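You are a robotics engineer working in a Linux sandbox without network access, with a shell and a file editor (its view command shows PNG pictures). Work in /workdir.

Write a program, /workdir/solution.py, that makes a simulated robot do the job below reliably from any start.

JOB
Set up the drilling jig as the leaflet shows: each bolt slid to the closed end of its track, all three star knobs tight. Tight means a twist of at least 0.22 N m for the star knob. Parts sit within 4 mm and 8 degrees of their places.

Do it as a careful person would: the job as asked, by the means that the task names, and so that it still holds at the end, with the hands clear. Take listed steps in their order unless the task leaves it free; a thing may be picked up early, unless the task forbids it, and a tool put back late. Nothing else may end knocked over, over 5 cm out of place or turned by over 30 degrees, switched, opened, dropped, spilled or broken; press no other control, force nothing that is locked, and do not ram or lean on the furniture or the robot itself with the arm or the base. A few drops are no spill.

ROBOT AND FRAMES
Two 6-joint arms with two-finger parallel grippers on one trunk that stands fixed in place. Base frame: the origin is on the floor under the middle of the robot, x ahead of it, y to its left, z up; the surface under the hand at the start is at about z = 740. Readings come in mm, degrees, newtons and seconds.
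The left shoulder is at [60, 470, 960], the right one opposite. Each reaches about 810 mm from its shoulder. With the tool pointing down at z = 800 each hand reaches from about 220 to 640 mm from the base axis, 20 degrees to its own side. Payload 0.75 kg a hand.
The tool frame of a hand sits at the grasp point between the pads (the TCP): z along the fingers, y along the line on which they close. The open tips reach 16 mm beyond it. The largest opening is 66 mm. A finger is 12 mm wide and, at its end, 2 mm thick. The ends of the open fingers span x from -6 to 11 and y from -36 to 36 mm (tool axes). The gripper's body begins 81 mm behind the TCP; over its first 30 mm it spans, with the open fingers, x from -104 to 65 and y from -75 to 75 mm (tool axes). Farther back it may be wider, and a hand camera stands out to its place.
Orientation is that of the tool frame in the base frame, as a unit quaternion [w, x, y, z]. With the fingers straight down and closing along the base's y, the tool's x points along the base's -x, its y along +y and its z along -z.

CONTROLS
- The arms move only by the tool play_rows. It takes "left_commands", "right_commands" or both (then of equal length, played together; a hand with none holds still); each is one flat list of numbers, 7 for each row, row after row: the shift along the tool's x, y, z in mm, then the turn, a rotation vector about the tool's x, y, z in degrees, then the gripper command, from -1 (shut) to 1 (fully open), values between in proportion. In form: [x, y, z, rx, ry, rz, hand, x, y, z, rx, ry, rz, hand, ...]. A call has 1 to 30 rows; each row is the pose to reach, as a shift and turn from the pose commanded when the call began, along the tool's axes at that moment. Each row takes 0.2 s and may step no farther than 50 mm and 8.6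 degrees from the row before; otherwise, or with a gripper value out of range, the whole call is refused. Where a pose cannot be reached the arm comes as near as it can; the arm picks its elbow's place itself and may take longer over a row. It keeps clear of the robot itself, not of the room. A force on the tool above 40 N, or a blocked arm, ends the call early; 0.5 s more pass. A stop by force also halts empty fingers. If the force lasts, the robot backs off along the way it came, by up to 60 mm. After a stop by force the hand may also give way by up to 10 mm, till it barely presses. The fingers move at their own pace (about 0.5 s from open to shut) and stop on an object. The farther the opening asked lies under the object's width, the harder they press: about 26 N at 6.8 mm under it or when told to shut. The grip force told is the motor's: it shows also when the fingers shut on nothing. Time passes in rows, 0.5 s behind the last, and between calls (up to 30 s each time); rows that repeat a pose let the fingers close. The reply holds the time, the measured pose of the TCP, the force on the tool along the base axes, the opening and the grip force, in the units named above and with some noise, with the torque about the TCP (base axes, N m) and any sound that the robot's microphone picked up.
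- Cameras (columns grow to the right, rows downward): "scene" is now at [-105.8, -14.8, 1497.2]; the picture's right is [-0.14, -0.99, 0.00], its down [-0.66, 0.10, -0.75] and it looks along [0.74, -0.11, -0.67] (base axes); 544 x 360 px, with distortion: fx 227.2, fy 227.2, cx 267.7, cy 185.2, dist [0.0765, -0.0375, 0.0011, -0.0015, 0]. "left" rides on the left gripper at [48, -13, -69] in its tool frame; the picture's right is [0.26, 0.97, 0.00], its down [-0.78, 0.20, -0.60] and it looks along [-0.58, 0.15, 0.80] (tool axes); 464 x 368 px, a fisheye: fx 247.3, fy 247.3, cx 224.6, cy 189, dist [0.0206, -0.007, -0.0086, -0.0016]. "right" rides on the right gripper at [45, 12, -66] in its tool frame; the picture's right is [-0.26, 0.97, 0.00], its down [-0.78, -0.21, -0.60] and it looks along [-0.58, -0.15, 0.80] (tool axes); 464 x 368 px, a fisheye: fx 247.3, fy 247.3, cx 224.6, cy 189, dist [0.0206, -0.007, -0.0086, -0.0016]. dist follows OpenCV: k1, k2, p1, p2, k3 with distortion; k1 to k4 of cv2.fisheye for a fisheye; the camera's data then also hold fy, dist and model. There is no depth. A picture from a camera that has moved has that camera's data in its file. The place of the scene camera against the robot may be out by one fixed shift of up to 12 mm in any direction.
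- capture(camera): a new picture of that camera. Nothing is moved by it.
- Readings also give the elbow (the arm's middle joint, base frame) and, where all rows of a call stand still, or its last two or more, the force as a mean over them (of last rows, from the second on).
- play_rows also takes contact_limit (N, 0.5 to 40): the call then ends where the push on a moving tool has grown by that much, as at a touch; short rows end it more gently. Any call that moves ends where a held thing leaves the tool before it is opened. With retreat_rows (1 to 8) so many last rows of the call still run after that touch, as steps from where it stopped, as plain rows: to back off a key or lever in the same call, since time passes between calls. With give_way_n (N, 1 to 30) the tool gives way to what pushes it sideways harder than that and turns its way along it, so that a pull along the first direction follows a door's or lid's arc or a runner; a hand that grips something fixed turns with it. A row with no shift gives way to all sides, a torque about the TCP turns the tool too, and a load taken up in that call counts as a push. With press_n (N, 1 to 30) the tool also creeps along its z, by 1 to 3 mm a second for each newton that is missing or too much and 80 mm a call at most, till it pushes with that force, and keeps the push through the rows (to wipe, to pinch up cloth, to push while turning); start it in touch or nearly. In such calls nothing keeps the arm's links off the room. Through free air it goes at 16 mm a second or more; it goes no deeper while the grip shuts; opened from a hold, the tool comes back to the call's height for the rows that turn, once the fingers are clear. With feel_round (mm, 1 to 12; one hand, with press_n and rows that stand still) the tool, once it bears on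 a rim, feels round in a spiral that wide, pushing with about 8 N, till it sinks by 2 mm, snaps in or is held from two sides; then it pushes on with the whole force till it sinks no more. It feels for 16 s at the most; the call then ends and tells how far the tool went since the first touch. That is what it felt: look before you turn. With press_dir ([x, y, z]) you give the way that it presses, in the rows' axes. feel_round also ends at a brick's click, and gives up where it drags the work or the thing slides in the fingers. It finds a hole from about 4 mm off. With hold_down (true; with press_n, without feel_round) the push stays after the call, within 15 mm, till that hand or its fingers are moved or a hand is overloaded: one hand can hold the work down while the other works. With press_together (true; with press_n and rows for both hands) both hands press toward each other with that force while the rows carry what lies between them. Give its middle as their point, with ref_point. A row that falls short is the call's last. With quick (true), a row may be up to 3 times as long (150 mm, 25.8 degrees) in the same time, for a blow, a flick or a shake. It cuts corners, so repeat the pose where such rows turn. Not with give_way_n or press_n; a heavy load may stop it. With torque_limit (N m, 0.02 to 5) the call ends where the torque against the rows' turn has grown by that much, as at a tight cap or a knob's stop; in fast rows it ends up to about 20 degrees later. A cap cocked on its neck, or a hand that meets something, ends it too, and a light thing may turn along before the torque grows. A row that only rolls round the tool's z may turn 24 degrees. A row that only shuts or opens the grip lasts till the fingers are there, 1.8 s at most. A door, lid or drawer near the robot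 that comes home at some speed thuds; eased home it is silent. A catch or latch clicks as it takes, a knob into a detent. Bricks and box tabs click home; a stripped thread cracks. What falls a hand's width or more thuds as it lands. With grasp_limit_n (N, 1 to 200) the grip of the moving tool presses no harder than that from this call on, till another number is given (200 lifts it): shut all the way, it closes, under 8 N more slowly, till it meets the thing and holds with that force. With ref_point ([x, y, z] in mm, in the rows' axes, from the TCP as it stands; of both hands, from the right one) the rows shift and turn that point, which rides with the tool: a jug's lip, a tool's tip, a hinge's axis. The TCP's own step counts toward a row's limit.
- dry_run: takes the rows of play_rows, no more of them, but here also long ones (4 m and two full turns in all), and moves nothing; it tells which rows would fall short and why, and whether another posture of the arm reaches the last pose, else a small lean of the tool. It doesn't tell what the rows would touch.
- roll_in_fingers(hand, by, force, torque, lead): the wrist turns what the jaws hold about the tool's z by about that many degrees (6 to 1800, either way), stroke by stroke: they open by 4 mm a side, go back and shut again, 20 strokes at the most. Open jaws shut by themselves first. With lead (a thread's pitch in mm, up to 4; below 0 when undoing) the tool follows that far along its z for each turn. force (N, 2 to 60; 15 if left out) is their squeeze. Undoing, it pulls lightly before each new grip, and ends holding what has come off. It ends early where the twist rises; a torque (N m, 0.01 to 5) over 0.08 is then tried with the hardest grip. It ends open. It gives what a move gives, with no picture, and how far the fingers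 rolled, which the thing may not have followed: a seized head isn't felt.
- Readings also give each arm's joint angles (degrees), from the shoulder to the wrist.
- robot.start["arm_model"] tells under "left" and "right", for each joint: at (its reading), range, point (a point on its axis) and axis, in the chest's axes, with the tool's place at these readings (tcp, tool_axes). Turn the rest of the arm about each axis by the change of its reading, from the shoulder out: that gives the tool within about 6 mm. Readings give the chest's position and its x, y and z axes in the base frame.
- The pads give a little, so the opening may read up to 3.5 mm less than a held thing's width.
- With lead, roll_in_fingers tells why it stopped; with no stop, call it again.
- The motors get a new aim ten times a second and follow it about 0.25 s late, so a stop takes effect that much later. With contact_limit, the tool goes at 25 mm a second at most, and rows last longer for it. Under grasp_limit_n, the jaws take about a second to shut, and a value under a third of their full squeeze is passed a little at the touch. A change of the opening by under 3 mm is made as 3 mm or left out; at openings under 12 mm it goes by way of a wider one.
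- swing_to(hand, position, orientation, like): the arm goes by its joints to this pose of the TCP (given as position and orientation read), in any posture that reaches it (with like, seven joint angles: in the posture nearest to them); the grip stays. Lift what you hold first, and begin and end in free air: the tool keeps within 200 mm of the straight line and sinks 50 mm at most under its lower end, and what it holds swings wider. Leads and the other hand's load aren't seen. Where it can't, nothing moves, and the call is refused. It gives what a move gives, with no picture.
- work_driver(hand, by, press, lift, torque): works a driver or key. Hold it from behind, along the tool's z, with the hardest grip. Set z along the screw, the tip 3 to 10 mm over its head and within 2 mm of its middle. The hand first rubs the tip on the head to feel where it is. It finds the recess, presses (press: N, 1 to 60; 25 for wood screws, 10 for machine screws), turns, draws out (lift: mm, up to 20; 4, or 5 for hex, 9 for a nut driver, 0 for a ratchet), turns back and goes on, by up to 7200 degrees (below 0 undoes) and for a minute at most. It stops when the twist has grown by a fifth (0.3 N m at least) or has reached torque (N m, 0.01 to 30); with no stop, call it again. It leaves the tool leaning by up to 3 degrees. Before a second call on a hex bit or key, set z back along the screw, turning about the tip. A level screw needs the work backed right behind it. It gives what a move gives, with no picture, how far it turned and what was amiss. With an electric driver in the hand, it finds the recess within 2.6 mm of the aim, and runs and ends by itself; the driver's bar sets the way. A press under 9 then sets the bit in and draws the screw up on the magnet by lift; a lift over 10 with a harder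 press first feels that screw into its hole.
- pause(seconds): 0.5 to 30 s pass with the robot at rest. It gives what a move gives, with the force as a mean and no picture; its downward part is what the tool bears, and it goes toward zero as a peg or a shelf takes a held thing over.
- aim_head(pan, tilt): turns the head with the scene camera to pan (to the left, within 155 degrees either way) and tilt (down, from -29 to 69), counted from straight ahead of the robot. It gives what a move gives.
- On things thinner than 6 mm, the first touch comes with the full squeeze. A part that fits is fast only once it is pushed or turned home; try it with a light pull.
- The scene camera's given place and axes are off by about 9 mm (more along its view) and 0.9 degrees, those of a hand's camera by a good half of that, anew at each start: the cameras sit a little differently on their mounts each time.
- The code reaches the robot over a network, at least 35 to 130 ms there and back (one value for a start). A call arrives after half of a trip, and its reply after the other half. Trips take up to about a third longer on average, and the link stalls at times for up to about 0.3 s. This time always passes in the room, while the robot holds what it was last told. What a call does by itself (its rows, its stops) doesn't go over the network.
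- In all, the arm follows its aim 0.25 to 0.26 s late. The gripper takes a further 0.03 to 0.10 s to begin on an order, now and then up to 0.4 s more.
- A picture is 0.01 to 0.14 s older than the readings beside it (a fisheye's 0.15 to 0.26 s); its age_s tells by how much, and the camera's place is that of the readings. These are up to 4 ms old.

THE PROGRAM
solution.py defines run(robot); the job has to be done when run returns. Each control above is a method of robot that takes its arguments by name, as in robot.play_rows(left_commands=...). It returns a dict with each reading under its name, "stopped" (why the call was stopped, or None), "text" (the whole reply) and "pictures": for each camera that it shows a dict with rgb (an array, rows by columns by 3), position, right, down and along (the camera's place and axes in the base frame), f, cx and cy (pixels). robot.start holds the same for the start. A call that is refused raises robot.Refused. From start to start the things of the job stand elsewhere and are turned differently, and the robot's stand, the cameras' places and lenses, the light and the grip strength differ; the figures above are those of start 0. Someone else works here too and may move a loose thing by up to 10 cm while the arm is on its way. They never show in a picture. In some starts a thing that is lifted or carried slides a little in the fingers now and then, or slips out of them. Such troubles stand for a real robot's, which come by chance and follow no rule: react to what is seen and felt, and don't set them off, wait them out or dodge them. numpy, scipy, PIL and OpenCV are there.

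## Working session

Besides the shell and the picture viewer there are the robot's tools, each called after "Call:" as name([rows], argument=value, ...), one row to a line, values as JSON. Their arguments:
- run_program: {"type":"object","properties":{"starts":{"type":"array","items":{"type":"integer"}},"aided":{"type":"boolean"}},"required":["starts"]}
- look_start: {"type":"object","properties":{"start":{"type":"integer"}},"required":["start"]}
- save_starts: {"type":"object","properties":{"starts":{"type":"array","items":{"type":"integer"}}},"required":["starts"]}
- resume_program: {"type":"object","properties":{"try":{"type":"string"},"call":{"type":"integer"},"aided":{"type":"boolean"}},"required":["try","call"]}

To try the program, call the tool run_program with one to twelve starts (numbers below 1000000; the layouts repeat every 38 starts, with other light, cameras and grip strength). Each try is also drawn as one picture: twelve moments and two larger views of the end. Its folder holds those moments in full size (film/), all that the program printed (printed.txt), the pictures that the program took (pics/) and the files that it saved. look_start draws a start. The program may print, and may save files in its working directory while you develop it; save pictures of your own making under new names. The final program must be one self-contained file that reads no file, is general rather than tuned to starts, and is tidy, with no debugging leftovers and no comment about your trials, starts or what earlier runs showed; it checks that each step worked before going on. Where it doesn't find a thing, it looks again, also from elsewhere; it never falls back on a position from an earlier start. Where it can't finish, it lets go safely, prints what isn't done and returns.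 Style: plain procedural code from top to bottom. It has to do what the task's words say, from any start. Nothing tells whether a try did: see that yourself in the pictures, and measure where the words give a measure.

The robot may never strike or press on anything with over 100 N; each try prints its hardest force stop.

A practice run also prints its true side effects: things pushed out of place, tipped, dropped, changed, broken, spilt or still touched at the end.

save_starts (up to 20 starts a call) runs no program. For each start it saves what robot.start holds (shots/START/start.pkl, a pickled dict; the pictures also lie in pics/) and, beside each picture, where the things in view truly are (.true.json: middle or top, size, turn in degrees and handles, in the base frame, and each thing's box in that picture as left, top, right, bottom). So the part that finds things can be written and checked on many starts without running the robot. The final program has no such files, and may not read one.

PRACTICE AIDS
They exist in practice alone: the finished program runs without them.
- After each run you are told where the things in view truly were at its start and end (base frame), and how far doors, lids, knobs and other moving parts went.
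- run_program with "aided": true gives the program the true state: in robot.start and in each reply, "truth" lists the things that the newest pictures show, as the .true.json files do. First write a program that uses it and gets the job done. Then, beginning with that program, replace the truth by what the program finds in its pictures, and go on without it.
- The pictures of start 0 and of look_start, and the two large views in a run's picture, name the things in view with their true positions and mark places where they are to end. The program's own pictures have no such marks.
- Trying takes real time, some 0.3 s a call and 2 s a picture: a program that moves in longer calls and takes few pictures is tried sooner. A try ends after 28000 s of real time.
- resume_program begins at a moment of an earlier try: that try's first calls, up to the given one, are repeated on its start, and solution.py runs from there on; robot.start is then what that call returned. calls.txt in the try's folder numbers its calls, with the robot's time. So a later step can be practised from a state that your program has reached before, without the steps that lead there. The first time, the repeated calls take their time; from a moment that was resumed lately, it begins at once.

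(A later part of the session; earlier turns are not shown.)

```bash
cd /workdir; sed -n 1130,1620p solution.py
```

```text
    lean = np.degrees(np.arctan2(np.ptp(heights), 33))
    return nudge([*pose[:2, 3], heights.max() - 1, *lean * axis]) @ turn('z', heading(pose))


def recognise(cell, views, kind, point, radius, but=None):
    """The best fit of a part of one kind that lies, in any way, within a radius of a point.

    The insert is taken to stand on edge only where it has been handled.
    """
    shown = [clearness(view, np.array([point]), 12)[0] + 1e-9 for view in views]
    views = [views[k] for k in np.argsort(shown)[::-1][:2] if shown[k] > 0.2 * max(shown)]
    ground = height_map(cell, [part for part in others(cell, but) if part['kind'] in ('fence', 'insert')])
    shifts = lattice(span(radius, GRAIN[kind]), span(radius, GRAIN[kind]), [0])
    shifts = shifts[norm(shifts, axis=1) <= radius * 1.15]
    shifts[:, 2] = height_at(ground, shifts + point) - height_at(ground, point)
    ways, costs = resting(kind, 5 if kind == 'fence' else 15)
    handled = but is not None or any(norm((place - point)[:2]) < 120 for place in cell['last seen'])
    poses = shift(*point[:2], height_at(ground, point)) @ ways[(costs == 0) | (kind != 'insert' or handled)]
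    guesses = [pose for _, pose in sweep(views, KINDS[kind], poses, shifts, 0.75 * GRAIN[kind], 4)]
    if kind == 'insert':
        guesses += [pose for pose in (propped(ground, pose) for pose in guesses if tilt(pose) < 1) if 1 < tilt(pose) < 50]
    parts = [weigh(views, kind, pose) for pose in guesses]
    for part in parts:
        part['match'] *= any(clearness(view, centre(part)[None], 8)[0] > 0.05 for view in views)
    return max(parts, key=lambda part: part['match'])


def missing(cell, kind):
    return COUNTS[kind] - sum(part['kind'] == kind for part in cell['parts'])


def taken(cell, point, margin):
    """Whether a point lies at a small part that is known already, or where a closer look showed nothing."""
    places = [centre(part) for part in others(cell) if part['kind'] != 'fence'] + cell['false leads']
    return any(norm((place - point)[:2]) < margin for place in places)


def explain(cell, views):
    """Fit the large things to some views; return copies of the views without those things' edges."""
    spread, reaches = [12, 12, 3, 1, 1, 4], (20, 14, 9, 6, 4, 3)
    for name, pose in cell['fixtures'].items():
        fit = refine(views, FIXTURES[name], pose, spread, reaches, screens=screens_of(cell))
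        if fit['all round'] > 0.1:
            cell['fixtures'][name] = flat(*fit['pose'][:2, 3], heading(fit['pose']))
    things = [(FIXTURES[name], pose) for name, pose in cell['fixtures'].items()] + [(BASE, cell['base'])]
    for part in others(cell):
        if part['kind'] == 'fence':
            if part['state'] == 'loose':
                part['pose'] = refine(views, KINDS['fence'], part['pose'], spread, reaches)['pose']
            things.append((KINDS['fence'], part['pose']))
    edges = [apply(pose, np.r_[model['at'], np.array(convex(model['bodies'][0], ANY, 4))[:, :3]]) for model, pose in things]
    sheet = apply(cell['fixtures']['leaflet'], FIXTURES['leaflet']['at'])
    plain = []
    for view in views:
        unknown = np.ones(view['free'].shape, np.uint8)
        for u, v in pixels(view, np.concatenate(edges)).round().astype(int):
            cv2.circle(unknown, (u, v), 4, 0, -1)
        cv2.fillPoly(unknown, [pixels(view, sheet).round().astype(np.int32)], 0)
        plain.append(dict(view, slopes=[slope * unknown[..., None] for slope in view['slopes']]))
    return plain


def gather(cell, views):
    """Add the missing small parts that some views show to the list of parts."""
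    plain = explain(cell, views)
    tiles = lattice(np.arange(cell['edge'] + 60, 720, 70), span(560, 70), [TABLE])
    shown = np.max([clearness(view, tiles) for view in views], 0)
    tiles = [tiles[k] for k in np.argsort(tiles[:, 1]) if shown[k] > 0.2]
    corners = leads(cell, plain, corner_strength, 12)
    for kind, places, radius in (('fence', tiles, 44), ('stop', leads(cell, views, redness, 2), 21), ('knob', corners, 18),
                                 ('bolt', corners, 22), ('insert', tiles, 44)):
        found = []
        for point in places:
            if sum(part['match'] > CONVINCING[kind] + 0.15 for part in found) >= missing(cell, kind):
                break
            if places is tiles or not taken(cell, point, 26):
                part = recognise(cell, plain if places is tiles else views, kind, point, radius)
                if kind == 'bolt' and on_base(cell, part):
                    part['match'] = min(part['match'], 1.7 * recognise(cell, plain, kind, centre(part), 4)['match'])
                if kind == 'bolt' and tilt(part['pose']) > 45:
                    part['match'] -= max(0.12 - 0.04 * cell['vain searches'], 0)
                rivals = [other['match'] for other in found if norm(centre(other) - centre(part)) < 20]
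                if part['match'] > max(rivals + [CONVINCING[kind]]) and not taken(cell, centre(part), 18):
                    found = [other for other in found if norm(centre(other) - centre(part)) >= 20] + [part]
        cell['parts'] += sorted(found, key=lambda part: -part['match'])[:missing(cell, kind)]


def table_edge(view):
    """How far ahead the table begins."""
    model = shape(line([0, -450, 0], [0, 450, 0], [1, 0, 0], BRIGHT, 80))
    steps = sweep([view], model, [flat(300, 0, yaw) for yaw in span(6, 1)], lattice(span(120, 3), [0], [0]), 5, 6)
    return max(pose[0, 3] for score, pose in steps if score >= 0.65 * steps[0][0])


def find_large_things(cell, view):
    """Find the boards, the leaflet, the fence and the table's edge in the scene camera's view."""
    for name, middle in (('knob board', (500, 300)), ('fence board', (500, -300)), ('leaflet', (820, 0))):
        cell['fixtures'][name] = in_scene(view, FIXTURES[name], (*middle, TABLE), range(-130, -49, 5))['pose']
    cell['edge'] = table_edge(view)
    fit = in_scene(view, KINDS['fence'], (490, -250, TABLE + BOARD_TOP), range(0, 360, 6))
    if missing(cell, 'fence') and fit['match'] > CONVINCING['fence']:
        cell['parts'].append({'kind': 'fence', 'pose': fit['pose'], 'state': 'loose', 'match': fit['match']})


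# ---------------------------------------------------------------- planning

REGRASP, CRAMPED, HOPELESS = 4.0, 10.5, 40.0
FEET_UNDER_FENCE = lattice([-135, 135], [85], [0])


def terrain(heights):
    """A height map widened to suit the fine, coarser and coarsest points of the gripper's outline."""
    return np.array([widen(heights, radius) for radius in (3, 8, 24)])


def clearance(land, poses, points, coarseness):
    """How high the lowest of some points that ride with each pose stays over the land."""
    world = apply(poses, points)
    index = cells(world)
    return (world[..., 2] - land[coarseness.astype(int), index[..., 0], index[..., 1]]).min(-1)


def spread_for(width):
    """How far to open the fingers around a part."""
    return np.minimum(width + 20, FULL_WIDTH)


def tool_costs(arm, tools, openings, land=None):
    """How awkward some tool poses are, in reach, in lean and in room for the gripper."""
    lean = 180 - tilt(tools)
    cost, upright = np.full(lean.shape, np.inf), (lean < 56) & (np.abs(tools[..., 2, 1]) < 0.4)
    cost[upright] = strain(arm, tools[upright])
    cost += (lean / 45) ** 2 + 8 * tools[..., 2, 1] ** 2
    if land is not None:
        good = np.isfinite(cost)
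        openings = np.minimum(np.broadcast_to(openings, cost.shape)[good], FULL_WIDTH)
        room = clearance(land, tools[good], gripper_points(openings), GRIPPER[:, 4])
        cost[good] += np.where(room < -16, np.inf, np.maximum(-room - 1, 0) + 2 * np.maximum(-room - 8, 0))
    return cost


def grip_costs(arm, kind, poses, land=None, play=20.0):
    """The cost of each grip (last axis) on each twin (last but one) of a part at some poses."""
    kind = KINDS[kind]
    tools = poses[..., None, None, :, :] @ kind['twins'][:, None] @ kind['grips']
    return tool_costs(arm, tools, kind['widths'] + play, land) + kind['costs']


def poor_view(tools, side):
    """The cost of a hand's camera standing elsewhere than on one side of the tool; a longer vector counts more."""
    return norm(side) - unit(tools[..., :2, 0]) @ side[:2]


def fitting_costs(arm, step, base, land=None):
    """The cost of each grip on each twin for fitting a part to the base at one pose or at many."""
    kind = KINDS[step['kind']]
    cost = grip_costs(arm, step['kind'], base[..., None, :, :] @ step['way'], land, 8.0).max(-3)
    cost += ((180 - tilt(kind['grips'])) / (12 if step['kind'] == 'bolt' else 35)) ** 2
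    cost += poor_view(step['seat'] @ kind['twins'][:, None] @ kind['grips'], step['camera'])
    return cost + np.where(kind['costs'] > 0, np.inf, 0)


def pushing_costs(arm, step, base, length, land=None):
    """The cost of each way to push a bolt the last length of its track, with the base at one pose or at many."""
    tools = np.array([step['seat'] @ shift(y=-y) for y in np.linspace(length, 0, 2 if land is None else 5)])[:, None] @ PUSHES
    cost = tool_costs(arm, base[..., None, None, :, :] @ tools, PUSH_OPENING, land).max(-2)
    return cost + poor_view(tools[-1], 0.5 * unit(spot(step['seat'])[:2] * np.abs(step['seat'][:2, 0]))) + 2 * PUSHES[:, 0, 1] ** 2


def staging_spots(cell, part):
    """Some level, open places on which a part can be set down: for each arm, and where both come near."""
    heights = height_map(cell, others(cell, part))
    points = lattice(np.arange(cell['edge'] + 45, 600, 10), span(500, 10), [0])
    points[:, 2] = height_at(heights, points)
    level = height_at(widen(heights, 32) + widen(-heights, 28), points) < 0.2
    level &= (points[:, 2] < TABLE + BASE_TOP + 1) & (points[:, 2] != TABLE + BASE_TOP - POCKET_DEPTH)
    points = points[level]
    clutter = sum(np.minimum(height_at(widen(heights, radius), points) - points[:, 2], 40) for radius in (50, 90))
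    left, right = (norm((points - shoulder(side))[:, :2], axis=1) for side in SIDES)
    away = norm(points - centre(part), axis=1) + norm(points - spot(cell['base']), axis=1)
    spots = []
    for cost in (np.abs(left - 440) + 0.4 * away, np.abs(right - 440) + 0.4 * away,
                 np.maximum(left + 40, right) * 3, np.maximum(left, right + 40) * 3):
        cost = cost + 1.5 * clutter
        for _ in range(2 * bool(len(points))):
            spots.append(points[cost.argmin()])
            cost[norm(points - spots[-1], axis=1) < 45] = np.inf
    return np.unique(np.reshape(spots, (-1, 3)), axis=0)


def berths(cell, fence):
    """The poses in which the fence can be laid on its board or on the table."""
    heights = height_map(cell, others(cell, fence))
    places = lattice(np.arange(cell['edge'] + 70, 570, 25), span(450, 30), np.arange(0, 360, 20))
    poses = np.array([flat(*place) for place in places])
    outline = apply(poses, lattice(span(150, 12.5), span(40, 10), [0]))
    poses[:, 2, 3] = height_at(heights, apply(poses, lattice(span(50, 50), span(30, 30), [0]))).min(-1)
    level = height_at(widen(heights, 16), outline).max(-1) < np.minimum(poses[:, 2, 3], TABLE + BOARD_TOP) + 0.2
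    return poses[level & (outline[..., 0].min(-1) > cell['edge'] - 20)]


def plan(cell, step, part):
    """The first move on the cheapest way to get a part into a hand that can fit it.

    The move names the arm, the twin and grip to take, and where to set the part down; None there means to fit it.
    """
    kind, arms = part['kind'], [cell[side] for side in SIDES]
    land = terrain(height_map(cell, others(cell, part)))
    taking = np.array([grip_costs(arm, kind, part['pose'], land) for arm in arms])
    taking += 2 * np.bincount(part.get('missed', []), minlength=taking.shape[2])
    fitting = np.array([fitting_costs(arm, step, cell['base'], land).min(0) for arm in arms])
    onward, stages = fitting, []
    if (taking.min(1) + fitting).min() > REGRASP:
        ways, extra = resting(kind, 20)
        if kind == 'fence':
            stages = berths(cell, part)
            extra = extra[0] + norm(spot(stages) - centre(part), axis=1) / 100 + 2 * (stages[:, 2, 3] == TABLE)
        else:
            stages = np.concatenate([shift(*point) @ ways for point in staging_spots(cell, part)] + [ways[:0]])
        holding = np.array([grip_costs(arm, kind, stages, land).min(1) for arm in arms])
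        for _ in range(3):
            left_to_do = REGRASP + np.resize(extra, len(stages)) + (holding + onward[:, None]).min((0, 2))
            laying = holding + left_to_do[:, None]
            onward = np.minimum(fitting, laying.min(1, initial=np.inf))
    total = taking + onward[:, None]
    a, twin, grip = np.unravel_index(total.argmin(), total.shape)
    stage = None if fitting[a, grip] <= onward[a, grip] else stages[laying[a, :, grip].argmin()]
    return {'cost': total.min(), 'part': part, 'arm': arms[a], 'twin': twin, 'grip': grip, 'stage': stage}


def at_one_go(steps):
    """The next step and the knobs that follow it: the base should stay put while the fence or the stop lies loose."""
    count = 1
    while count < len(steps) and steps[count]['kind'] == 'knob':
        count += 1
    return steps[:count]


def work_cost(cell, steps, bases):
    """How awkward the steps are with the base at some poses, counting parts that need handing over.

    The next steps count most, as the base can be moved again later. It must not come near to tipping over the table's edge,
    nor stay close beside a part that it hems in.
    """
    total = np.maximum(cell['edge'] + 72 - bases[..., 0, 3], 0) / 3
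    total += np.maximum(cell['edge'] - apply(bases, FEET_UNDER_FENCE)[..., 0].min(-1), 0) / 15
    total += sum(np.maximum(55 - gap_to_base(bases, part), 0) / 2 for part in others(cell) if part.get('hemmed in'))
    for k, step in enumerate(steps):
        costs = []
        for side in SIDES:
            cost = fitting_costs(cell[side], step, bases).min(-2)
            if step['kind'] == 'fence':
                taking = [grip_costs(cell[side], 'fence', part['pose'])[0] for part in others(cell) if part['kind'] == 'fence']
                cost += np.minimum(sum(taking), 14)
            elif (side == 'left') != (step['kind'] in ('bolt', 'knob')):
                cost += 1.5
            costs.append(cost.min(-1))
        cost = np.minimum(*costs)
        if step['kind'] == 'bolt':
            cost += np.minimum(*(pushing_costs(cell[side], step, bases, step['length']).min(-1) for side in SIDES))
            cost += np.clip((cell['edge'] + 40 - spot(bases @ step['way'][1])[..., 0]) / 20, 0, 2)
        total += np.minimum(cost, HOPELESS) if k < len(at_one_go(steps)) else (0.3 + 0.7 * 0.6 ** k) * np.minimum(cost, 12)
    return total


def crowding(heights, bases):
    """For the base at some poses: whether it would touch something, nearly touch it, or have a track's mouth blocked."""
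    area, mouths = lattice(span(150, 12.5), span(100, 12.5), [0]), lattice([-TRACK_X, TRACK_X], [-115, -130], [0])
    return [height_at(widen(heights, margin), apply(bases, points)).max(-1) > TABLE + limit
            for points, margin, limit in ((area, 2, 1), (area, 12, 1), (mouths, 25, 12))]


def better_place(cell, steps):
    """The nearby pose of the base that suits the steps best, its cost, and the cost of leaving the base alone."""
    here = np.array([*cell['base'][:2, 3], heading(cell['base'])])
    places = lattice(np.arange(cell['edge'] + 72, max(here[0], 480) + 1, 15), here[1] + span(120, 20), here[2] + span(60, 10))
    *passing, bases = (np.array([flat(*place) for place in here + share * (places - here)]) for share in (0.25, 0.5, 0.75, 1))
    loose = [part for part in cell['parts'] if part['state'] == 'loose' and not on_base(cell, part)]
    boards, heights = height_map(cell, [part for part in loose if part['kind'] == 'fence'], False), height_map(cell, loose, False)
    roomy, (_, shoves, blocked_mouth) = ~crowding(boards, bases)[1], crowding(heights, bases)
    effort = norm((places - here)[:, :2], axis=1) / 100 + np.abs(places - here)[:, 2] / 15
    effort += 4 * crowding(heights, passing[1])[0] + 8 * shoves + np.maximum(cell['edge'] + 115 - places[:, 0], 0) / 25
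    effort += sum(np.dot([3, 1, 0], crowding(boards, poses)) for poses in passing)
    mouth_cost = 6 * (fitted(cell, 'fence') is None and steps[0]['kind'] != 'fence')
    effort += mouth_cost * blocked_mouth
    chosen = np.nonzero(roomy)[0]
    cost = np.concatenate([work_cost(cell, steps, bases[part]) for part in np.array_split(chosen, 1 + len(chosen) // 100)])
    staying = work_cost(cell, steps, cell['base']) + mouth_cost * crowding(heights, cell['base'])[2]
    if not len(chosen):
        return cell['base'], staying, staying
    best = (cost + effort[chosen]).argmin()
    return bases[chosen[best]], cost[best] + effort[chosen[best]], staying


# ---------------------------------------------------------------- going, looking, taking and setting down

def make_room(cell, arm):
    for side in SIDES:
        if cell[side] is not arm:
            park(cell[side])


def go(cell, arm, goal, **options):
    """Travel to a pose, high enough for the gripper and its load to clear everything on the way."""
    make_room(cell, arm)
    points = gripper_points(max(arm['width'], arm['opening']))
    if arm['load']:
        points = np.r_[points, apply(inv(arm['grip']), KINDS[arm['load']['kind']]['at'][::4])]
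    land = widen(height_map(cell, others(cell)), 24)[None]
    way = sweep_of(arm, tool(arm), goal)
    needed = way[:, 2, 3] - clearance(land, way, points, np.zeros(len(points)))
    travel(arm, goal, min(needed.max() + 18, TABLE + 230), **options)


def look_at(cell, point, distance, arm=None, unlike=None):
    """Take a view of a point with a free hand, from a direction unlike a given one; return the arm and the view."""
    land, choices = terrain(height_map(cell, others(cell))), []
    for arm in [arm] if arm else [cell[side] for side in SIDES]:
        poses, cost = viewpoints(arm, point, distance, TABLE + 40)
        q, sight = joints_for(arm, poses), unit(spot(poses @ arm['mount']) - point)
        cost += np.abs(q[:, [3, 5]]).sum(1) / 120 + np.abs(q - arm['q']).max(1) / 200 + 3 * np.abs(sight[:, 2] - 0.9)
        cost += np.maximum(25 - clearance(land, poses, gripper_points(FULL_WIDTH), GRIPPER[:, 4]), 0)
        if unlike is not None:
            cost -= 4 * np.minimum(norm(sight - unit(unlike - point), axis=1), 0.6)
        choices += [(cost.min(), arm, poses[cost.argmin()])] if len(poses) else []
    if not choices or min(choice[0] for choice in choices) > 15:
        if distance > 300:
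            raise Trouble('a place on the table cannot be looked at')
        return look_at(cell, point, distance + 45, None, unlike)
    _, arm, pose = min(choices, key=lambda choice: choice[0])
    arm['opening'] = FULL_WIDTH
    go(cell, arm, pose, rest=2)
    return arm, snap(arm)


def take_stock(cell):
    """Look over the table until every part is accounted for, first where one was last seen, and each time from other places."""
    zones = [lattice([380, 500, 620], [240 * s, 410 * s], [TABLE + 10])[[0, 2, 4, 5, 3, 1]] for s in (1, -1)]
    zones += [lattice([350, 470, 590], [-80, 80], [TABLE + 10])[[1, 3, 5, 4, 2, 0]]]
    for near in cell['last seen'][-1:]:
        zones.sort(key=lambda zone: norm(zone.mean(0) - near))
        zones.insert(0, lattice(near[0] + span(50, 100), near[1] + span(50, 100), [TABLE + 10])[[0, 1, 3, 2]])
    aside = np.r_[circle(30, 5)[2 * cell['vain searches'] % 5], 0] * (cell['vain searches'] > 0)
    for zone in zones:
        if any(missing(cell, kind) for kind in COUNTS):
            gather(cell, [look_at(cell, point + aside, 235)[1] for point in zone])
    if any(missing(cell, kind) for kind in COUNTS):
        cell['vain searches'] += 1
        cell['false leads'].clear()
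    else:
        cell['vain searches'] = 0


def move_base(cell, pose):
    """Note a new pose of the base, and so of all that is fitted to it or stands on it."""
    base = flat(*pose[:2, 3], heading(pose))
    for part in others(cell):
        if part['state'] == 'fitted' or on_base(cell, part):
            part['pose'] = base @ inv(cell['base']) @ part['pose']
    cell['base'] = base


def see_base(cell, view):
    """The pose of the base, and of the fence with it once that is on, as one close view has it."""
    fence, spread, reaches = fitted(cell, 'fence'), [6, 6, 2.5, 0.8, 0.8, 3], (16, 12, 8, 5, 3, 2, 2)
    model = joined(BASE, fence_shape(inv(cell['base']) @ fence['pose'])) if fence else BASE
    screens = screens_of(cell, fence)
    fit = refine([view], model, cell['base'], spread, reaches, screens=screens)
    for x, y in ((0, 0), (0, -6), (0, 6), (-6, 0), (6, 0)):
        nearby = refine([view], model, cell['base'] @ shift(x, y), spread, reaches[2:], screens=screens)
        fit = nearby if merit(nearby) > merit(fit) + 0.02 * bool(x or y) else fit
    for reach, step, angle, enough in ((12, 2, 3, 0.62), (48, 4, 24, 0.52), (120, 6, 42, 0.42)):
        if merit(fit) < enough:
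            poses = [cell['base'] @ turn('z', yaw) for yaw in span(angle, step / 2)]
            wider = search([view], model, poses, lattice(span(reach, step), span(reach, step), [0]), step, spread, 6, reaches, screens)
            fit = wider if merit(wider) > max(merit(fit) + 0.04, 0.3) + reach / 1200 else fit
    if fit['match'] < 0.32:
        raise Trouble('the base is not where it was')
    move_base(cell, fit['pose'])
    return fit['pose']


def nearest_twin(kind, pose, like):
    twins = pose @ KINDS[kind]['twins']
    return twins[(twins[:, :3, :3] * like[:3, :3]).sum((1, 2)).argmax()]


def see_loose(cell, view, part):
    """Find a loose part again in a close view; where it lies square, hold the fit to that."""
    model = KINDS[part['kind']]
    seen = max((weigh([view], part['kind'], part['pose'], roughness) for roughness in (1.6, 0.5)), key=lambda fit: fit['match'])
    seen['match'] += 0.03
    seen = max(seen, recognise(cell, [view], part['kind'], centre(part), 12, part), key=lambda fit: fit['match'])
    if seen['match'] < CONVINCING[part['kind']]:
        return False
    pose = nearest_twin(part['kind'], seen['pose'], part['pose'])
    ups = np.array([(way @ twin)[2, :3] for way, *_ in model['rests'] for twin in model['twins']]) @ pose[:3, :3].T
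    up = ups[ups[:, 2].argmax()]
    if up[2] > np.cos(np.radians(5)):
        middle = spot(pose, *model['middle'])
        level = shift(*middle) @ nudge([0, 0, 0, *np.degrees(np.cross(up, UP))]) @ shift(*-middle) @ pose
        prior = belief(level, model['middle'], [4, 4, 2, 0.8, 0.8, 8])
        pose = refine([view], model, pose, prior, (4, 3, 2, 2), level)['pose']
    part.update(pose=pose, match=seen['match'])
    return True


def lose(cell, part):
    """Strike a part off the list, so that it is searched for."""
    cell['parts'] = [other for other in cell['parts'] if other is not part]
    cell['last seen'].append(centre(part))


def close_on(arm, goal, width):
    """Go to a pose along the fingers and shut them; tell whether they hold something that wide."""
    glide(arm, goal @ shift(z=-22), rest=1)
    settle(arm, goal @ shift(z=-22), within=(1.5, 4))
    glide(arm, goal, step=6, rest=1, free=False)
    if pressing(arm, (0, 0, 16)) > 3.5:
        relieve(arm)
    set_fingers(arm, 0)
    return width - 6 < arm['width'] < width + 5


def take(cell, move):
    """Look at a part and grip it as planned; False if it lies so differently that the plan is void."""
    arm, part = move['arm'], move['part']
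    model = KINDS[part['kind']]
    grip, width = model['twins'][move['twin']] @ model['grips'][move['grip']], model['widths'][move['grip']]
    planned = part['pose'] @ grip
    part.setdefault('missed', []).append(move['grip'])
    arm['opening'] = spread_for(width)
    go(cell, arm, reachable(arm, planned @ shift(z=-48)), rest=2)
    view = snap(arm)
    if not see_loose(cell, view, part):
        if not see_loose(cell, look_at(cell, centre(part), 190, arm, spot(view['eye']))[1], part):
            lose(cell, part)
            cell['false leads'].append(centre(part))
            raise Trouble(f"the {part['kind']} is not where it was")
        arm['opening'] = spread_for(width)
        go(cell, arm, reachable(arm, planned @ shift(z=-48)), rest=2)
    goal = part['pose'] @ grip
    change = gap(planned, goal)
    if norm(change[:3]) > 15 or norm(change[3:]) > 10:
        part['missed'].pop()
        return False
    if not close_on(arm, reachable(arm, goal), width):
        let_go(arm, spread_for(width))
        return False
    part['missed'].pop()
    x, _, z, _, pitch, _ = gap(part['pose'] @ grip, tool(arm))
    arm.update(load=part, hold=grip, grip=grip @ nudge([x, 0, z, 0, pitch, 0]), span=width)
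    if part['kind'] == 'fence':
        cell.setdefault('home of the fence', part['pose'])
    part.update({'state': 'held', 'hemmed in': False})
    glide(arm, reachable(arm, shift(z=25) @ tool(arm)), step=8, rest=1)
    return True


def holding(arm):
    return abs(arm['width'] - arm['span']) < 6.5


def see_load(arm, view):
    """Check how the held part sits between the fingers."""
    part = arm['load']
    model, pose = KINDS[part['kind']], view['tool'] @ inv(arm['grip'])
    pad = spot(arm['grip'], PAD_X, 0, 10)
    prior = belief(pose, pad, [2, 0.6, 2, 1.2, 3, 5 if part['kind'] in ('bolt', 'knob') else 1.2], view['tool'])
    fit = refine([view], model, pose, prior, (10, 7, 5, 3, 2, 2))
    if fit['match'] < 0.5:
        poses = [view['tool'] @ shift(PAD_X, 0, 10) @ turn('y', angle) @ shift(-PAD_X, 0, -10) @ inv(arm['grip'])
                 for angle in span(0 if part['kind'] == 'bolt' else 24, 4)]
        shifts = lattice(span(9, 1.5), [0], span(9, 1.5)) @ view['tool'][:3, :3].T
        slid = search([view], model, poses, shifts, 1.2, prior, 5, (7, 5, 3, 2, 2))
        if slid['match'] > max(fit['match'] + 0.1, 0.45) and slid['found'] > 1.3 * fit['found']:
            fit = slid
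    if not holding(arm):
        raise Trouble(f"the {part['kind']} has left the fingers")
    part['pose'] = fit['pose'] if fit['match'] > 0.2 else pose
    arm['grip'] = inv(part['pose']) @ view['tool']


def let_go(arm, opening, state='loose'):
    """Open the fingers and draw them straight up."""
    if arm['load']:
        arm['load'].update(pose=tool(arm) @ inv(arm['grip']), state=state)
        arm['load'] = None
    set_fingers(arm, opening)
    glide(arm, reachable(arm, shift(z=40) @ tool(arm)), step=8, rest=1)
```

```bash
cd /workdir; sed -n 1620,2060p solution.py
```

```text
def set_down(cell, arm, stage):
    """Lay the held part at a twin of a pose."""
    part = arm['load']
    twins = stage @ KINDS[part['kind']]['twins']
    tools = twins @ arm['grip']
    cramp = tool_costs(arm, tools, spread_for(arm['span']), terrain(height_map(cell, others(cell))))
    stage = twins[(np.minimum(cramp, 60) + np.minimum(strain(arm, tools), 99) + ((180 - tilt(tools)) / 15) ** 2).argmin()]
    go(cell, arm, reachable(arm, shift(z=22) @ stage @ arm['grip']), rest=2)
    see_load(arm, snap(arm))
    try:
        glide(arm, reachable(arm, shift(z=-7) @ stage @ arm['grip']), step=5, rest=2, free=False)
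    finally:
        let_go(arm, spread_for(arm['span']))
    part['pose'] = shift(*(centre(part) - spot(stage, *KINDS[part['kind']]['middle']))[:2]) @ stage


def safe_place(cell, arm):
    """Where the hand can lay a part as it holds it now: in a way of lying if possible, else just as it hangs."""
    part, model = arm['load'], KINDS[arm['load']['kind']]
    if part['kind'] == 'fence':
        stages = np.r_[[cell['home of the fence']], berths(cell, part)]
        extra = norm(spot(stages) - spot(stages[0]), axis=1) / 20
    else:
        ways, extra = resting(part['kind'], 20)
        hanging = [grounded(model['corners'], turn('z', yaw) @ DOWN @ inv(arm['grip'])) for yaw in range(0, 360, 30)]
        stages = np.concatenate([shift(*point) @ np.r_[ways, hanging] for point in staging_spots(cell, part)])
        extra = np.resize(np.r_[extra, np.full(12, 8)], len(stages)) + np.maximum(cell['edge'] + 100 - stages[:, 0, 3], 0) / 30
    tools, land = stages[:, None] @ model['twins'] @ arm['grip'], terrain(height_map(cell, others(cell)))
    return stages[(tool_costs(arm, tools, spread_for(arm['span']), land).min(1) + extra).argmin()]


def fetch(cell, step):
    """Get a part for a step into a hand that can fit it, setting it down and taking it anew as needed.

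    One that lies on the base is in the way, and is taken first.
    """
    for _ in range(12):
        parts = [part for part in cell['parts'] if part['kind'] == step['kind'] and part['state'] == 'loose']
        move = min((plan(cell, step, part) for part in parts), default={'cost': np.inf},
                   key=lambda move: move['cost'] - 20 * on_base(cell, move['part']))
        part = move.get('part')
        if (part and move['cost'] > CRAMPED and not (part.get('hemmed in') or on_base(cell, part))
                and gap_to_base(cell['base'], part) < 30):
            part['hemmed in'] = True
            raise Trouble(f"the {step['kind']} lies too near the base")
        if not np.isfinite(move['cost']):
            for part in parts:
                lose(cell, part)
            raise Trouble(f"no {step['kind']} can be brought to its place")
        if take(cell, move):
            if move['stage'] is None:
                return move['arm']
            set_down(cell, move['arm'], move['stage'])
        elif len(part['missed']) > 3:
            lose(cell, part)
            cell['false leads'].append(centre(part))
            break
    raise Trouble(f"the {step['kind']} could not be taken")


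# ---------------------------------------------------------------- drawing the base within reach

def handles(cell):
    """Where the base can be pinched: beside a track with a finger in its slot, or in front of the empty pocket."""
    found = [grip for s in (-1, 1) for y in span(60, 20) - 15
             for grip in pinches((s * 129, y, BASE_TOP - 4), (90, 270), span(40, 10), 13, 55.5, 0.6)]
    if not any(part['state'] == 'fitted' for part in cell['parts']):
        found += pinches((POCKET[0], -84, BASE_TOP - 4), (0, 180), span(30, 10), 12, 52)
    return tuple(map(np.array, zip(*found)))


def drag_base(cell, target):
    """Slide the base toward a pose, by the handle at which it has least tendency to swing.

    A side that hangs over the table's edge catches on it, so that side is raised to go back.
    """
    grips, openings, extra = handles(cell)
    way = np.array([cell['base']] + between(cell['base'], target, 2))
    x, y, *_, spin = gap(cell['base'], target)
    levers, gyration = spot(grips)[:, :2], 95.0
    swing = gyration ** 2 * np.radians(spin) - (levers[:, 0] * y - levers[:, 1] * x)
    tools, land = way[:, None] @ grips, terrain(height_map(cell, others(cell), False))
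    extra = extra + (swing / 5000) ** 2 + ((180 - tilt(tools[0])) / 35) ** 2
    extra += np.maximum(4 - clearance(land, tools, gripper_points(openings), GRIPPER[:, 4]).min(0), 0)
    overhang = cell['edge'] - apply(way[::len(way) - 1], BASE['bodies'][0])[..., 0].min(1)
    raised = overhang[0] > max(overhang[1] + 3, 10)
    extra += raised * (tools[0, :, 0, 3] - tools[0, :, 0, 3].min()) / 25
    costs = np.array([strain(cell[side], tools).max(0) + extra for side in SIDES])
    a, k = np.unravel_index(costs.argmin(), costs.shape)
    if costs[a, k] > HOPELESS:
        if np.hypot(x, y) + abs(spin) < 20:
            raise Trouble('the base cannot be drawn nearer')
        return drag_base(cell, way[1])
    arm = cell[list(SIDES)[a]]
    arm['opening'] = openings[k]
    go(cell, arm, reachable(arm, tools[0, k] @ shift(z=-45)), rest=2)
    base = see_base(cell, snap(arm))
    if norm(gap(way[0], base)) > 15:
        return
    goal = base @ grips[k]
    poise(arm, shift(z=9) @ goal, (0, 0, 14))
    trim(arm, goal, (0, 0, 14), 1)
    ease(arm, -(offset(tool(arm), goal, (0, 0, 14))[2] + 2) * UP, rest=2)
    set_fingers(arm, 0)
    cell['jolts'] += 1
    if arm['width'] > openings[k] - 25:
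        count = 2 + int((np.hypot(x, y) + 3 * abs(spin)) / 7)
        path = [shift(z=11 if raised else -2) @ pose for pose in [base] * 4 + between(base, target, count)]
        drive(arm, joints_for(arm, np.array(path) @ grips[k]), False, rest=2)
        lag = offset(tool(arm), path[-1] @ grips[k], (0, 0, 14))
        ease(arm, np.r_[np.clip(-lag[:2], -20, 20), -13 * raised], 7, rest=2)
        move_base(cell, tool(arm) @ inv(grips[k]))
    let_go(arm, openings[k])
    see_base(cell, look_at(cell, spot(cell['base'], z=BASE_TOP), 200, arm)[1])
    swept = np.array(between(base, cell['base'], 6))
    for part in others(cell):
        if part['state'] == 'loose' and not on_base(cell, part) and gap_to_base(swept, part).min() < -3:
            lose(cell, part)
    take_stock(cell)


def arrange_base(cell, steps):
    """Slide the base until the steps that remain, and above all the next one, are comfortably within reach."""
    loose_part_on = bool(steps[0].get('clamps')) and steps[0]['part'] is None
    for attempt in range(6):
        if steps[0]['kind'] != 'insert' and work_cost(cell, at_one_go(steps), cell['base']) < 1.5 + 1.5 * len(at_one_go(steps)):
            break
        target, moving, staying = better_place(cell, steps)
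        if staying < moving + 1 + attempt + 1.5 * cell['vain drags'] + 5 * loose_part_on:
            break
        try:
            drag_base(cell, target)
        except Trouble:
            cell['vain drags'] += 1
            raise


# ---------------------------------------------------------------- fitting the parts

PECKS = [(0, 0, 0), (0, 0, 0), (0, -1.4, 0), (-1.4, 0, 0), (0, 1.4, 0), (1.4, 0, 0), (0, 0, 0.6), (0, 0, -0.6),
         (0, 0, 0), (-1.5, -1.5, 0), (1.5, -1.5, 0), (-1.5, 1.5, 0), (1.5, 1.5, 0)]
WIGGLE = np.r_[np.c_[circle(3, 8), np.tile([1, 1, -1, -1], 2)], np.zeros((1, 3))]


def see_jig(cell, view):
    """The pose of the base as one close view has it, and as the fence and the stop imply it once they are on."""
    jig = dict.fromkeys(('base', 'fence', 'stop'), see_base(cell, view))
    fence, stop = fitted(cell, 'fence'), fitted(cell, 'stop')
    if fence:
        spread, reaches = [1.2, 1.5, 0.4, 0.2, 0.2, 0.7], (5, 3, 2, 2)
        jig['base'] = refine([view], BASE, jig['base'], spread, reaches, screens=screens_of(cell))['pose']
        expected = jig['fence'] @ inv(cell['base']) @ fence['pose']
        fit = refine([view], KINDS['fence'], expected, spread, reaches, screens=screens_of(cell, fence))
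        jig['fence'] = jig['stop'] = fit['pose'] @ inv(SEATS['fence'])
    if stop:
        fit = refine([view], KINDS['stop'], jig['fence'] @ SEATS['stop'], [3, 1, 0.8, 0.5, 0.5, 2], (10, 7, 5, 3, 2, 2),
                     screens=screens_of(cell, stop))
        if fit['match'] > 0.3:
            jig['stop'] = fit['pose'] @ inv(SEATS['stop'])
    return jig


def best_way(cell, arm, step):
    """The way of a step, with the held part turned to the twin that suits the arm and its camera best."""
    ways = step['way'] @ KINDS[step['kind']]['twins'][:, None]
    tools = cell['base'] @ ways @ arm['grip']
    cost = tool_costs(arm, tools, arm['span'] + 8, terrain(height_map(cell, others(cell)))).max(1)
    if not np.isfinite(cost.min()):
        raise Trouble(f"{step['name']} cannot be fitted as it is held")
    return ways[(cost + 2 * poor_view(ways[:, 0] @ arm['grip'], step['camera'])).argmin()]


def sight(cell, arm, step):
    """Look at the held part and the jig together; return the jig's pose as what bears the part implies it."""
    view = snap(arm)
    see_load(arm, view)
    slid = offset(arm['grip'], arm['hold'], (PAD_X, 0, 10))
    if norm(slid[:3]) > 12 or norm(slid[3:]) > 14:
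        raise Trouble(f"{step['name']} has slid in the fingers")
    jig = see_jig(cell, view)
    if step['on'] == 'stop' and jig['stop'] is jig['fence']:
        raise Trouble('the stop is not where it was')
    return jig[step['on']]


def sink(arm, goal, point, height, stride=2.5):
    """Lower the held part to a height over the goal, with a wiggle where it is held up; tell whether it got there."""
    wiggles = 0
    for _ in range(16):
        off = offset(tool(arm), goal, point)
        if off[2] < height:
            return True
        if pressing(arm, point) < 1 + stride:
            trim(arm, goal, point, 2 * (height < 0 < off[2]) + (off[2] > 12))
            ease(arm, -min(stride, off[2] - height + 2) * UP)
        elif wiggles < 2:
            swivel(arm, point, WIGGLE)
            wiggles += 1
        else:
            break
    return False


def thread_on(cell, arm, step):
    """Lower the held part until it has passed the rim of its pocket or the tips of its bolts.

    Return the tool's pose at the seat, and the point of the tool that has to be lined up with it.
    """
    seat = best_way(cell, arm, step)[-1]
    go(cell, arm, cell['base'] @ shift(z=step['rim'] + 22) @ seat @ arm['grip'], rest=2)
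    jig, middle = sight(cell, arm, step), step['leads'].mean(0)
    for x, y, yaw in PECKS:
        rim = shift(*spot(seat, *middle) + 0.7 * step['lean']) @ flat(x, y, yaw, step['rim']) @ shift(*-spot(seat, *middle)) @ seat
        poise(arm, jig @ shift(z=5.5) @ rim @ arm['grip'], spot(inv(arm['grip']), *middle))
        jig = sight(cell, arm, step)
        goal, point = jig @ rim @ arm['grip'], spot(inv(arm['grip']), *middle)
        if norm(offset(tool(arm), goal, point)[:2]) < 3.5 and sink(arm, goal, point, -4.5):
            jig = sight(cell, arm, step)
            heights = apply(inv(jig @ rim) @ arm['load']['pose'], step['leads'])[:, 2]
            if heights.max() < -1.8:
                return jig @ shift(*1.5 * step['lean']) @ seat @ arm['grip'], spot(inv(arm['grip']), *middle)
        ease(arm, (10 + pressing(arm, point)) * UP)
    raise Trouble(f"{step['name']} does not go on")


def lay_in(cell, arm, step):
    """Lower the insert into its pocket, or the fence or the stop over the bolts."""
    for _ in range(3):
        goal, point = thread_on(cell, arm, step)
        sink(arm, goal, point, 2.2, 5)
        if offset(tool(arm), goal, point)[2] < 4.5:
            step['part'] = arm['load']
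            let_go(arm, arm['span'] + 10, 'fitted')
            step['part']['pose'] = nearest_twin(step['kind'], cell['base'] @ step['seat'], step['part']['pose'])
            return
    raise Trouble(f"{step['name']} does not go down to its seat")


def see_fitted(cell, view, part, guesses, shifts, spread):
    """Find a fitted part among some guessed poses and shifts."""
    return search([view], KINDS[part['kind']], guesses, shifts, 1.2, spread, 4, (8, 6, 4, 3, 2, 2), screens_of(cell, part))


def give_up_on(cell, step, fit, reason):
    """Take a part that is not in its place for a loose or a lost one, so that the step is begun anew."""
    if fit['match'] > 0.5:
        step['part'].update(pose=fit['pose'], state='loose')
    else:
        lose(cell, step['part'])
    step['part'] = None
    raise Trouble(f"{step['name']} {reason}")


def base_under_fence(cell, view):
    """The pose of the base from its own edges alone."""
    guess, shifts = see_base(cell, view), lattice(span(9, 1.5), span(9, 1.5), [0])
    poses = [guess @ turn('z', yaw) for yaw in span(4, 0.8)]
    return search([view], BASE, poses, shifts, 1.2, [4, 4, 0.8, 0.3, 0.3, 2], 4, (6, 4, 3, 2, 2), screens_of(cell))['pose']


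def see_laid(cell, view, step):
    """Find the insert, the fence or the stop, wherever along the tracks it lies; return the fit and its pose on the seat."""
    part = step['part']
    for reach in (step['play'], 3)[:1 + (step['kind'] == 'fence')]:
        seat = (base_under_fence(cell, view) if step['kind'] == 'fence' else see_jig(cell, view)[step['on']]) @ step['seat']
        guess = seat if reach == step['play'] else seat @ inv(cell['base'] @ step['seat']) @ part['pose']
        poses = [guess @ turn('z', yaw) for yaw in span(min(reach / 4, 6), 0.75)]
        shifts = np.outer(np.arange(1.5, -reach, -1.5), seat[:3, :3] @ step['toward'])
        fit = see_fitted(cell, view, part, poses, shifts, step['spread'])
        lying = inv(seat) @ fit['pose']
        beside = lying[:3, 3] - (lying[:3, 3] @ step['toward']) * step['toward']
        fit['seated'] = fit['match'] > 0.3 and abs(beside[2]) < 3.5 and norm(beside[:2]) < 6 and tilt(lying) < 5
        if fit['seated']:
            part['pose'] = cell['base'] @ step['seat'] @ flat(*lying[:2, 3], heading(lying), 0)
    return fit, lying


def shortfall(step, lying):
    """How far a laid part keeps a bolt from the closed end of its track."""
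    return ((step['leads'] - apply(lying, step['leads'])) @ step['toward']).max()


def inspect(cell, step):
    """See that a part lies flat on its seat, from several places if need be; return its shortfall."""
    eye, fits = None, []
    for _ in range(3):
        view = look_at(cell, centre(step['part']), 190, None, eye)[1]
        (fit, lying), eye = see_laid(cell, view, step), spot(view['eye'])
        if fit['seated']:
            return shortfall(step, lying)
        fits.append(fit)
    step['done'] = False
    give_up_on(cell, step, max(fits, key=merit), 'does not lie on its seat')


def draw_home(cell, step):
    """Take the weight of the fence or the stop, and carry it along with its bolts to the closed end."""
    part, model, arms = step['part'], KINDS[step['kind']], [cell[side] for side in SIDES]
    land = terrain(height_map(cell, others(cell, part)))
    costs = np.array([grip_costs(arm, step['kind'], part['pose'], land) + fitting_costs(arm, step, cell['base'], land)
                      for arm in arms])
    a, _, k = np.unravel_index(costs.argmin(), costs.shape)
    if not np.isfinite(costs.min()):
        raise Trouble(f"{step['name']} cannot be reached")
    arm, grip, width = arms[a], model['grips'][k], model['widths'][k]
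    arm['opening'] = spread_for(width)
    go(cell, arm, reachable(arm, part['pose'] @ grip @ shift(z=-48)), rest=2)
    fit, lying = see_laid(cell, snap(arm), step)
    if fit['seated'] and close_on(arm, fit['pose'] @ grip, width):
        point, start = spot(inv(grip), *step['leads'].mean(0)), tool(arm)
        for _ in range(8):
            if offset(tool(arm), start, point)[2] < 1:
                ease(arm, 1.3 * UP)
        goal = fit['pose'] @ inv(lying) @ shift(*2.5 * step['toward']) @ inv(fit['pose']) @ start
        glide(arm, goal @ inv(start) @ aimed(arm), step=2, rest=1, free=False)
        trim(arm, goal, point, 2)
        lower(arm, goal, point, 0.3)
        part['pose'] = cell['base'] @ step['seat']
    let_go(arm, spread_for(width))


def check_seat(cell, step):
    """Make sure that a laid part is on its seat, with its bolts at the closed ends."""
    for attempt in range(5):
        if inspect(cell, step) < 1.8 + 0.3 * attempt:
            return
        draw_home(cell, step)
    raise Trouble(f"{step['name']} does not reach the closed end")


# ---------------------------------------------------------------- the bolts

NOSE, LIGHT_GRIP, TIPPED = shift(y=11), 2.5, 8.5
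SHAKE = np.array([[1 / 3, 0.8, 2], [2 / 3, 0, -2], [1, -0.8, 2], [1, 0, -2], [1, 0, 0]])


def see_standing(cell, arm, guess, reach, angle):
    """Find a bolt that stands on the base, within some reach and angle of a guess."""
    view = snap(arm)
    base = see_base(cell, view)
    pose = base @ flat(*spot(inv(base) @ guess, z=20)[:2], heading(inv(base) @ guess), BASE_TOP)
    poses = [pose @ turn('z', yaw) for yaw in span(angle, angle / 5)]
    fit = search([view], KINDS['bolt'], poses, lattice(span(reach, 1), span(reach, 1), [0]), 1.2,
                 [2, 2, 0.1, 1, 0.5, angle / 2], 4, (6, 4, 3, 2, 2))
    return fit['pose'] if fit['match'] > 0.25 else pose


def stand_up(cell, arm, step):
    """Stand the held bolt on the base and grip it anew: it is then upright, its head has been seen, and the base tells its height."""
    stand, bolt = step['way'][0], arm['load']
    go(cell, arm, shift(z=18) @ cell['base'] @ stand @ arm['grip'], rest=2)
    view = snap(arm)
    see_load(arm, view)
    goal = see_base(cell, view) @ stand @ arm['grip']
    glide(arm, shift(z=4) @ goal, step=6, rest=1)
    lower(arm, goal, spot(inv(arm['grip'])), -7)
    relieve(arm)
    bolt.update(pose=tool(arm) @ inv(arm['grip']), state='loose')
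    arm['load'] = None
    set_fingers(arm, 44)
    bolt['pose'] = see_standing(cell, arm, bolt['pose'], 4, 25)
    glide(arm, bolt['pose'] @ arm['hold'], step=4, rest=1)
    trim(arm, bolt['pose'] @ arm['hold'], (PAD_X, 0, 10), 2)
    set_fingers(arm, 0)
    if not holding(arm):
        raise Trouble('the bolt has fallen over')
    arm['load'], bolt['state'] = bolt, 'held'
    bolt['pose'] = see_standing(cell, arm, bolt['pose'], 2, 1)
    arm['grip'] = inv(bolt['pose']) @ tool(arm)


def nose_at(gate, pose, arm):
    """How far the front of the held bolt's head is beside, inside and above a track's mouth, and how it is turned."""
    return gap(gate, pose @ inv(arm['grip']) @ NOSE)[[0, 1, 2, 5]]


def jog(arm, gate, way, side, ahead, yaw):
    """Move the lightly held bolt a little along the mouth's axes, by the arm and by the wrist, and shake it."""
    moves = SHAKE[:, :1] * [side, ahead, yaw] + np.insert(SHAKE[:, 1:], 1, 0, 1)
    feed(arm, spot(inv(arm['grip']) @ NOSE), gate[:3, :3] @ way, moves @ turn('z', heading(gate))[:3, :3].T, grasp_limit_n=LIGHT_GRIP)


def feed_in(arm, gate, until, level):
    """Lean the head on the end of its track, let it down until it slips in, and follow it with the wrist.

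    The base may slide rather than hold the head up, so above a level the head is let down in any case.
    """
    depth, halts = -99, 0
    for _ in range(24):
        before = depth
        _, depth, height, _ = nose_at(gate, tool(arm), arm)
        side, aim, _, yaw = nose_at(gate, slack(arm), arm)
        descend = height > level or (2 < before and depth < min(before + 0.6, 5) and height > -2)
        halts = halts + 1 if depth < before + 0.3 and not descend else 0
        if depth > until or halts > 3 or arm['width'] > TIPPED:
            break
        ahead = min(depth + 2.6, 6 if height > level + 0.7 else 99) - aim
        jog(arm, gate, -UP * descend * np.clip(0.5 + (height - level) / 5, 0.5, 1.2), -0.7 * side, ahead, -yaw)


def follow_on(arm, gate):
    """Carry the bolt some way along its track once the head is in."""
    for _ in range(8):
        _, depth, height, _ = nose_at(gate, tool(arm), arm)
        side, aim, _, yaw = nose_at(gate, slack(arm), arm)
        if depth > 25 or arm['width'] > TIPPED:
            break
        jog(arm, gate, [0, np.clip(5 + depth - aim, 0, 5), -np.clip(height, -1, 1) / 2], -0.7 * side, 0, -yaw)


def see_mouth(cell, arm, step):
    return see_jig(cell, snap(arm))[step['on']] @ step['way'][-1] @ NOSE


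def work_in(cell, arm, step, gate, level):
    """Feed the bolt in, with a look now and then at how far it has really got; tell whether it is in."""
    depth = 0
    for _ in range(6):
        if depth < 9.5:
            feed_in(arm, gate, 11.5 + depth / 6, level)
        else:
            follow_on(arm, gate)
        gate = see_mouth(cell, arm, step)
        _, depth, height, _ = nose_at(gate, tool(arm), arm)
        depth, level = depth - 1.3 * max(arm['width'] - 7.2, 0), min(height - 0.7, level)
        if depth > 19 or arm['width'] > TIPPED or (depth < 9.5 and height < -1.7):
            break
    return depth > 14 and abs(height) < 5.5


def back_out(cell, arm, step):
    """Draw the bolt out of the mouth again; tell whether it came free."""
    gate = cell['base'] @ step['way'][-1] @ NOSE
    for _ in range(3):
        for _ in range(8):
            depth = nose_at(gate, tool(arm), arm)[1]
            side, aim, _, yaw = nose_at(gate, slack(arm), arm)
            if depth < -4:
                break
```

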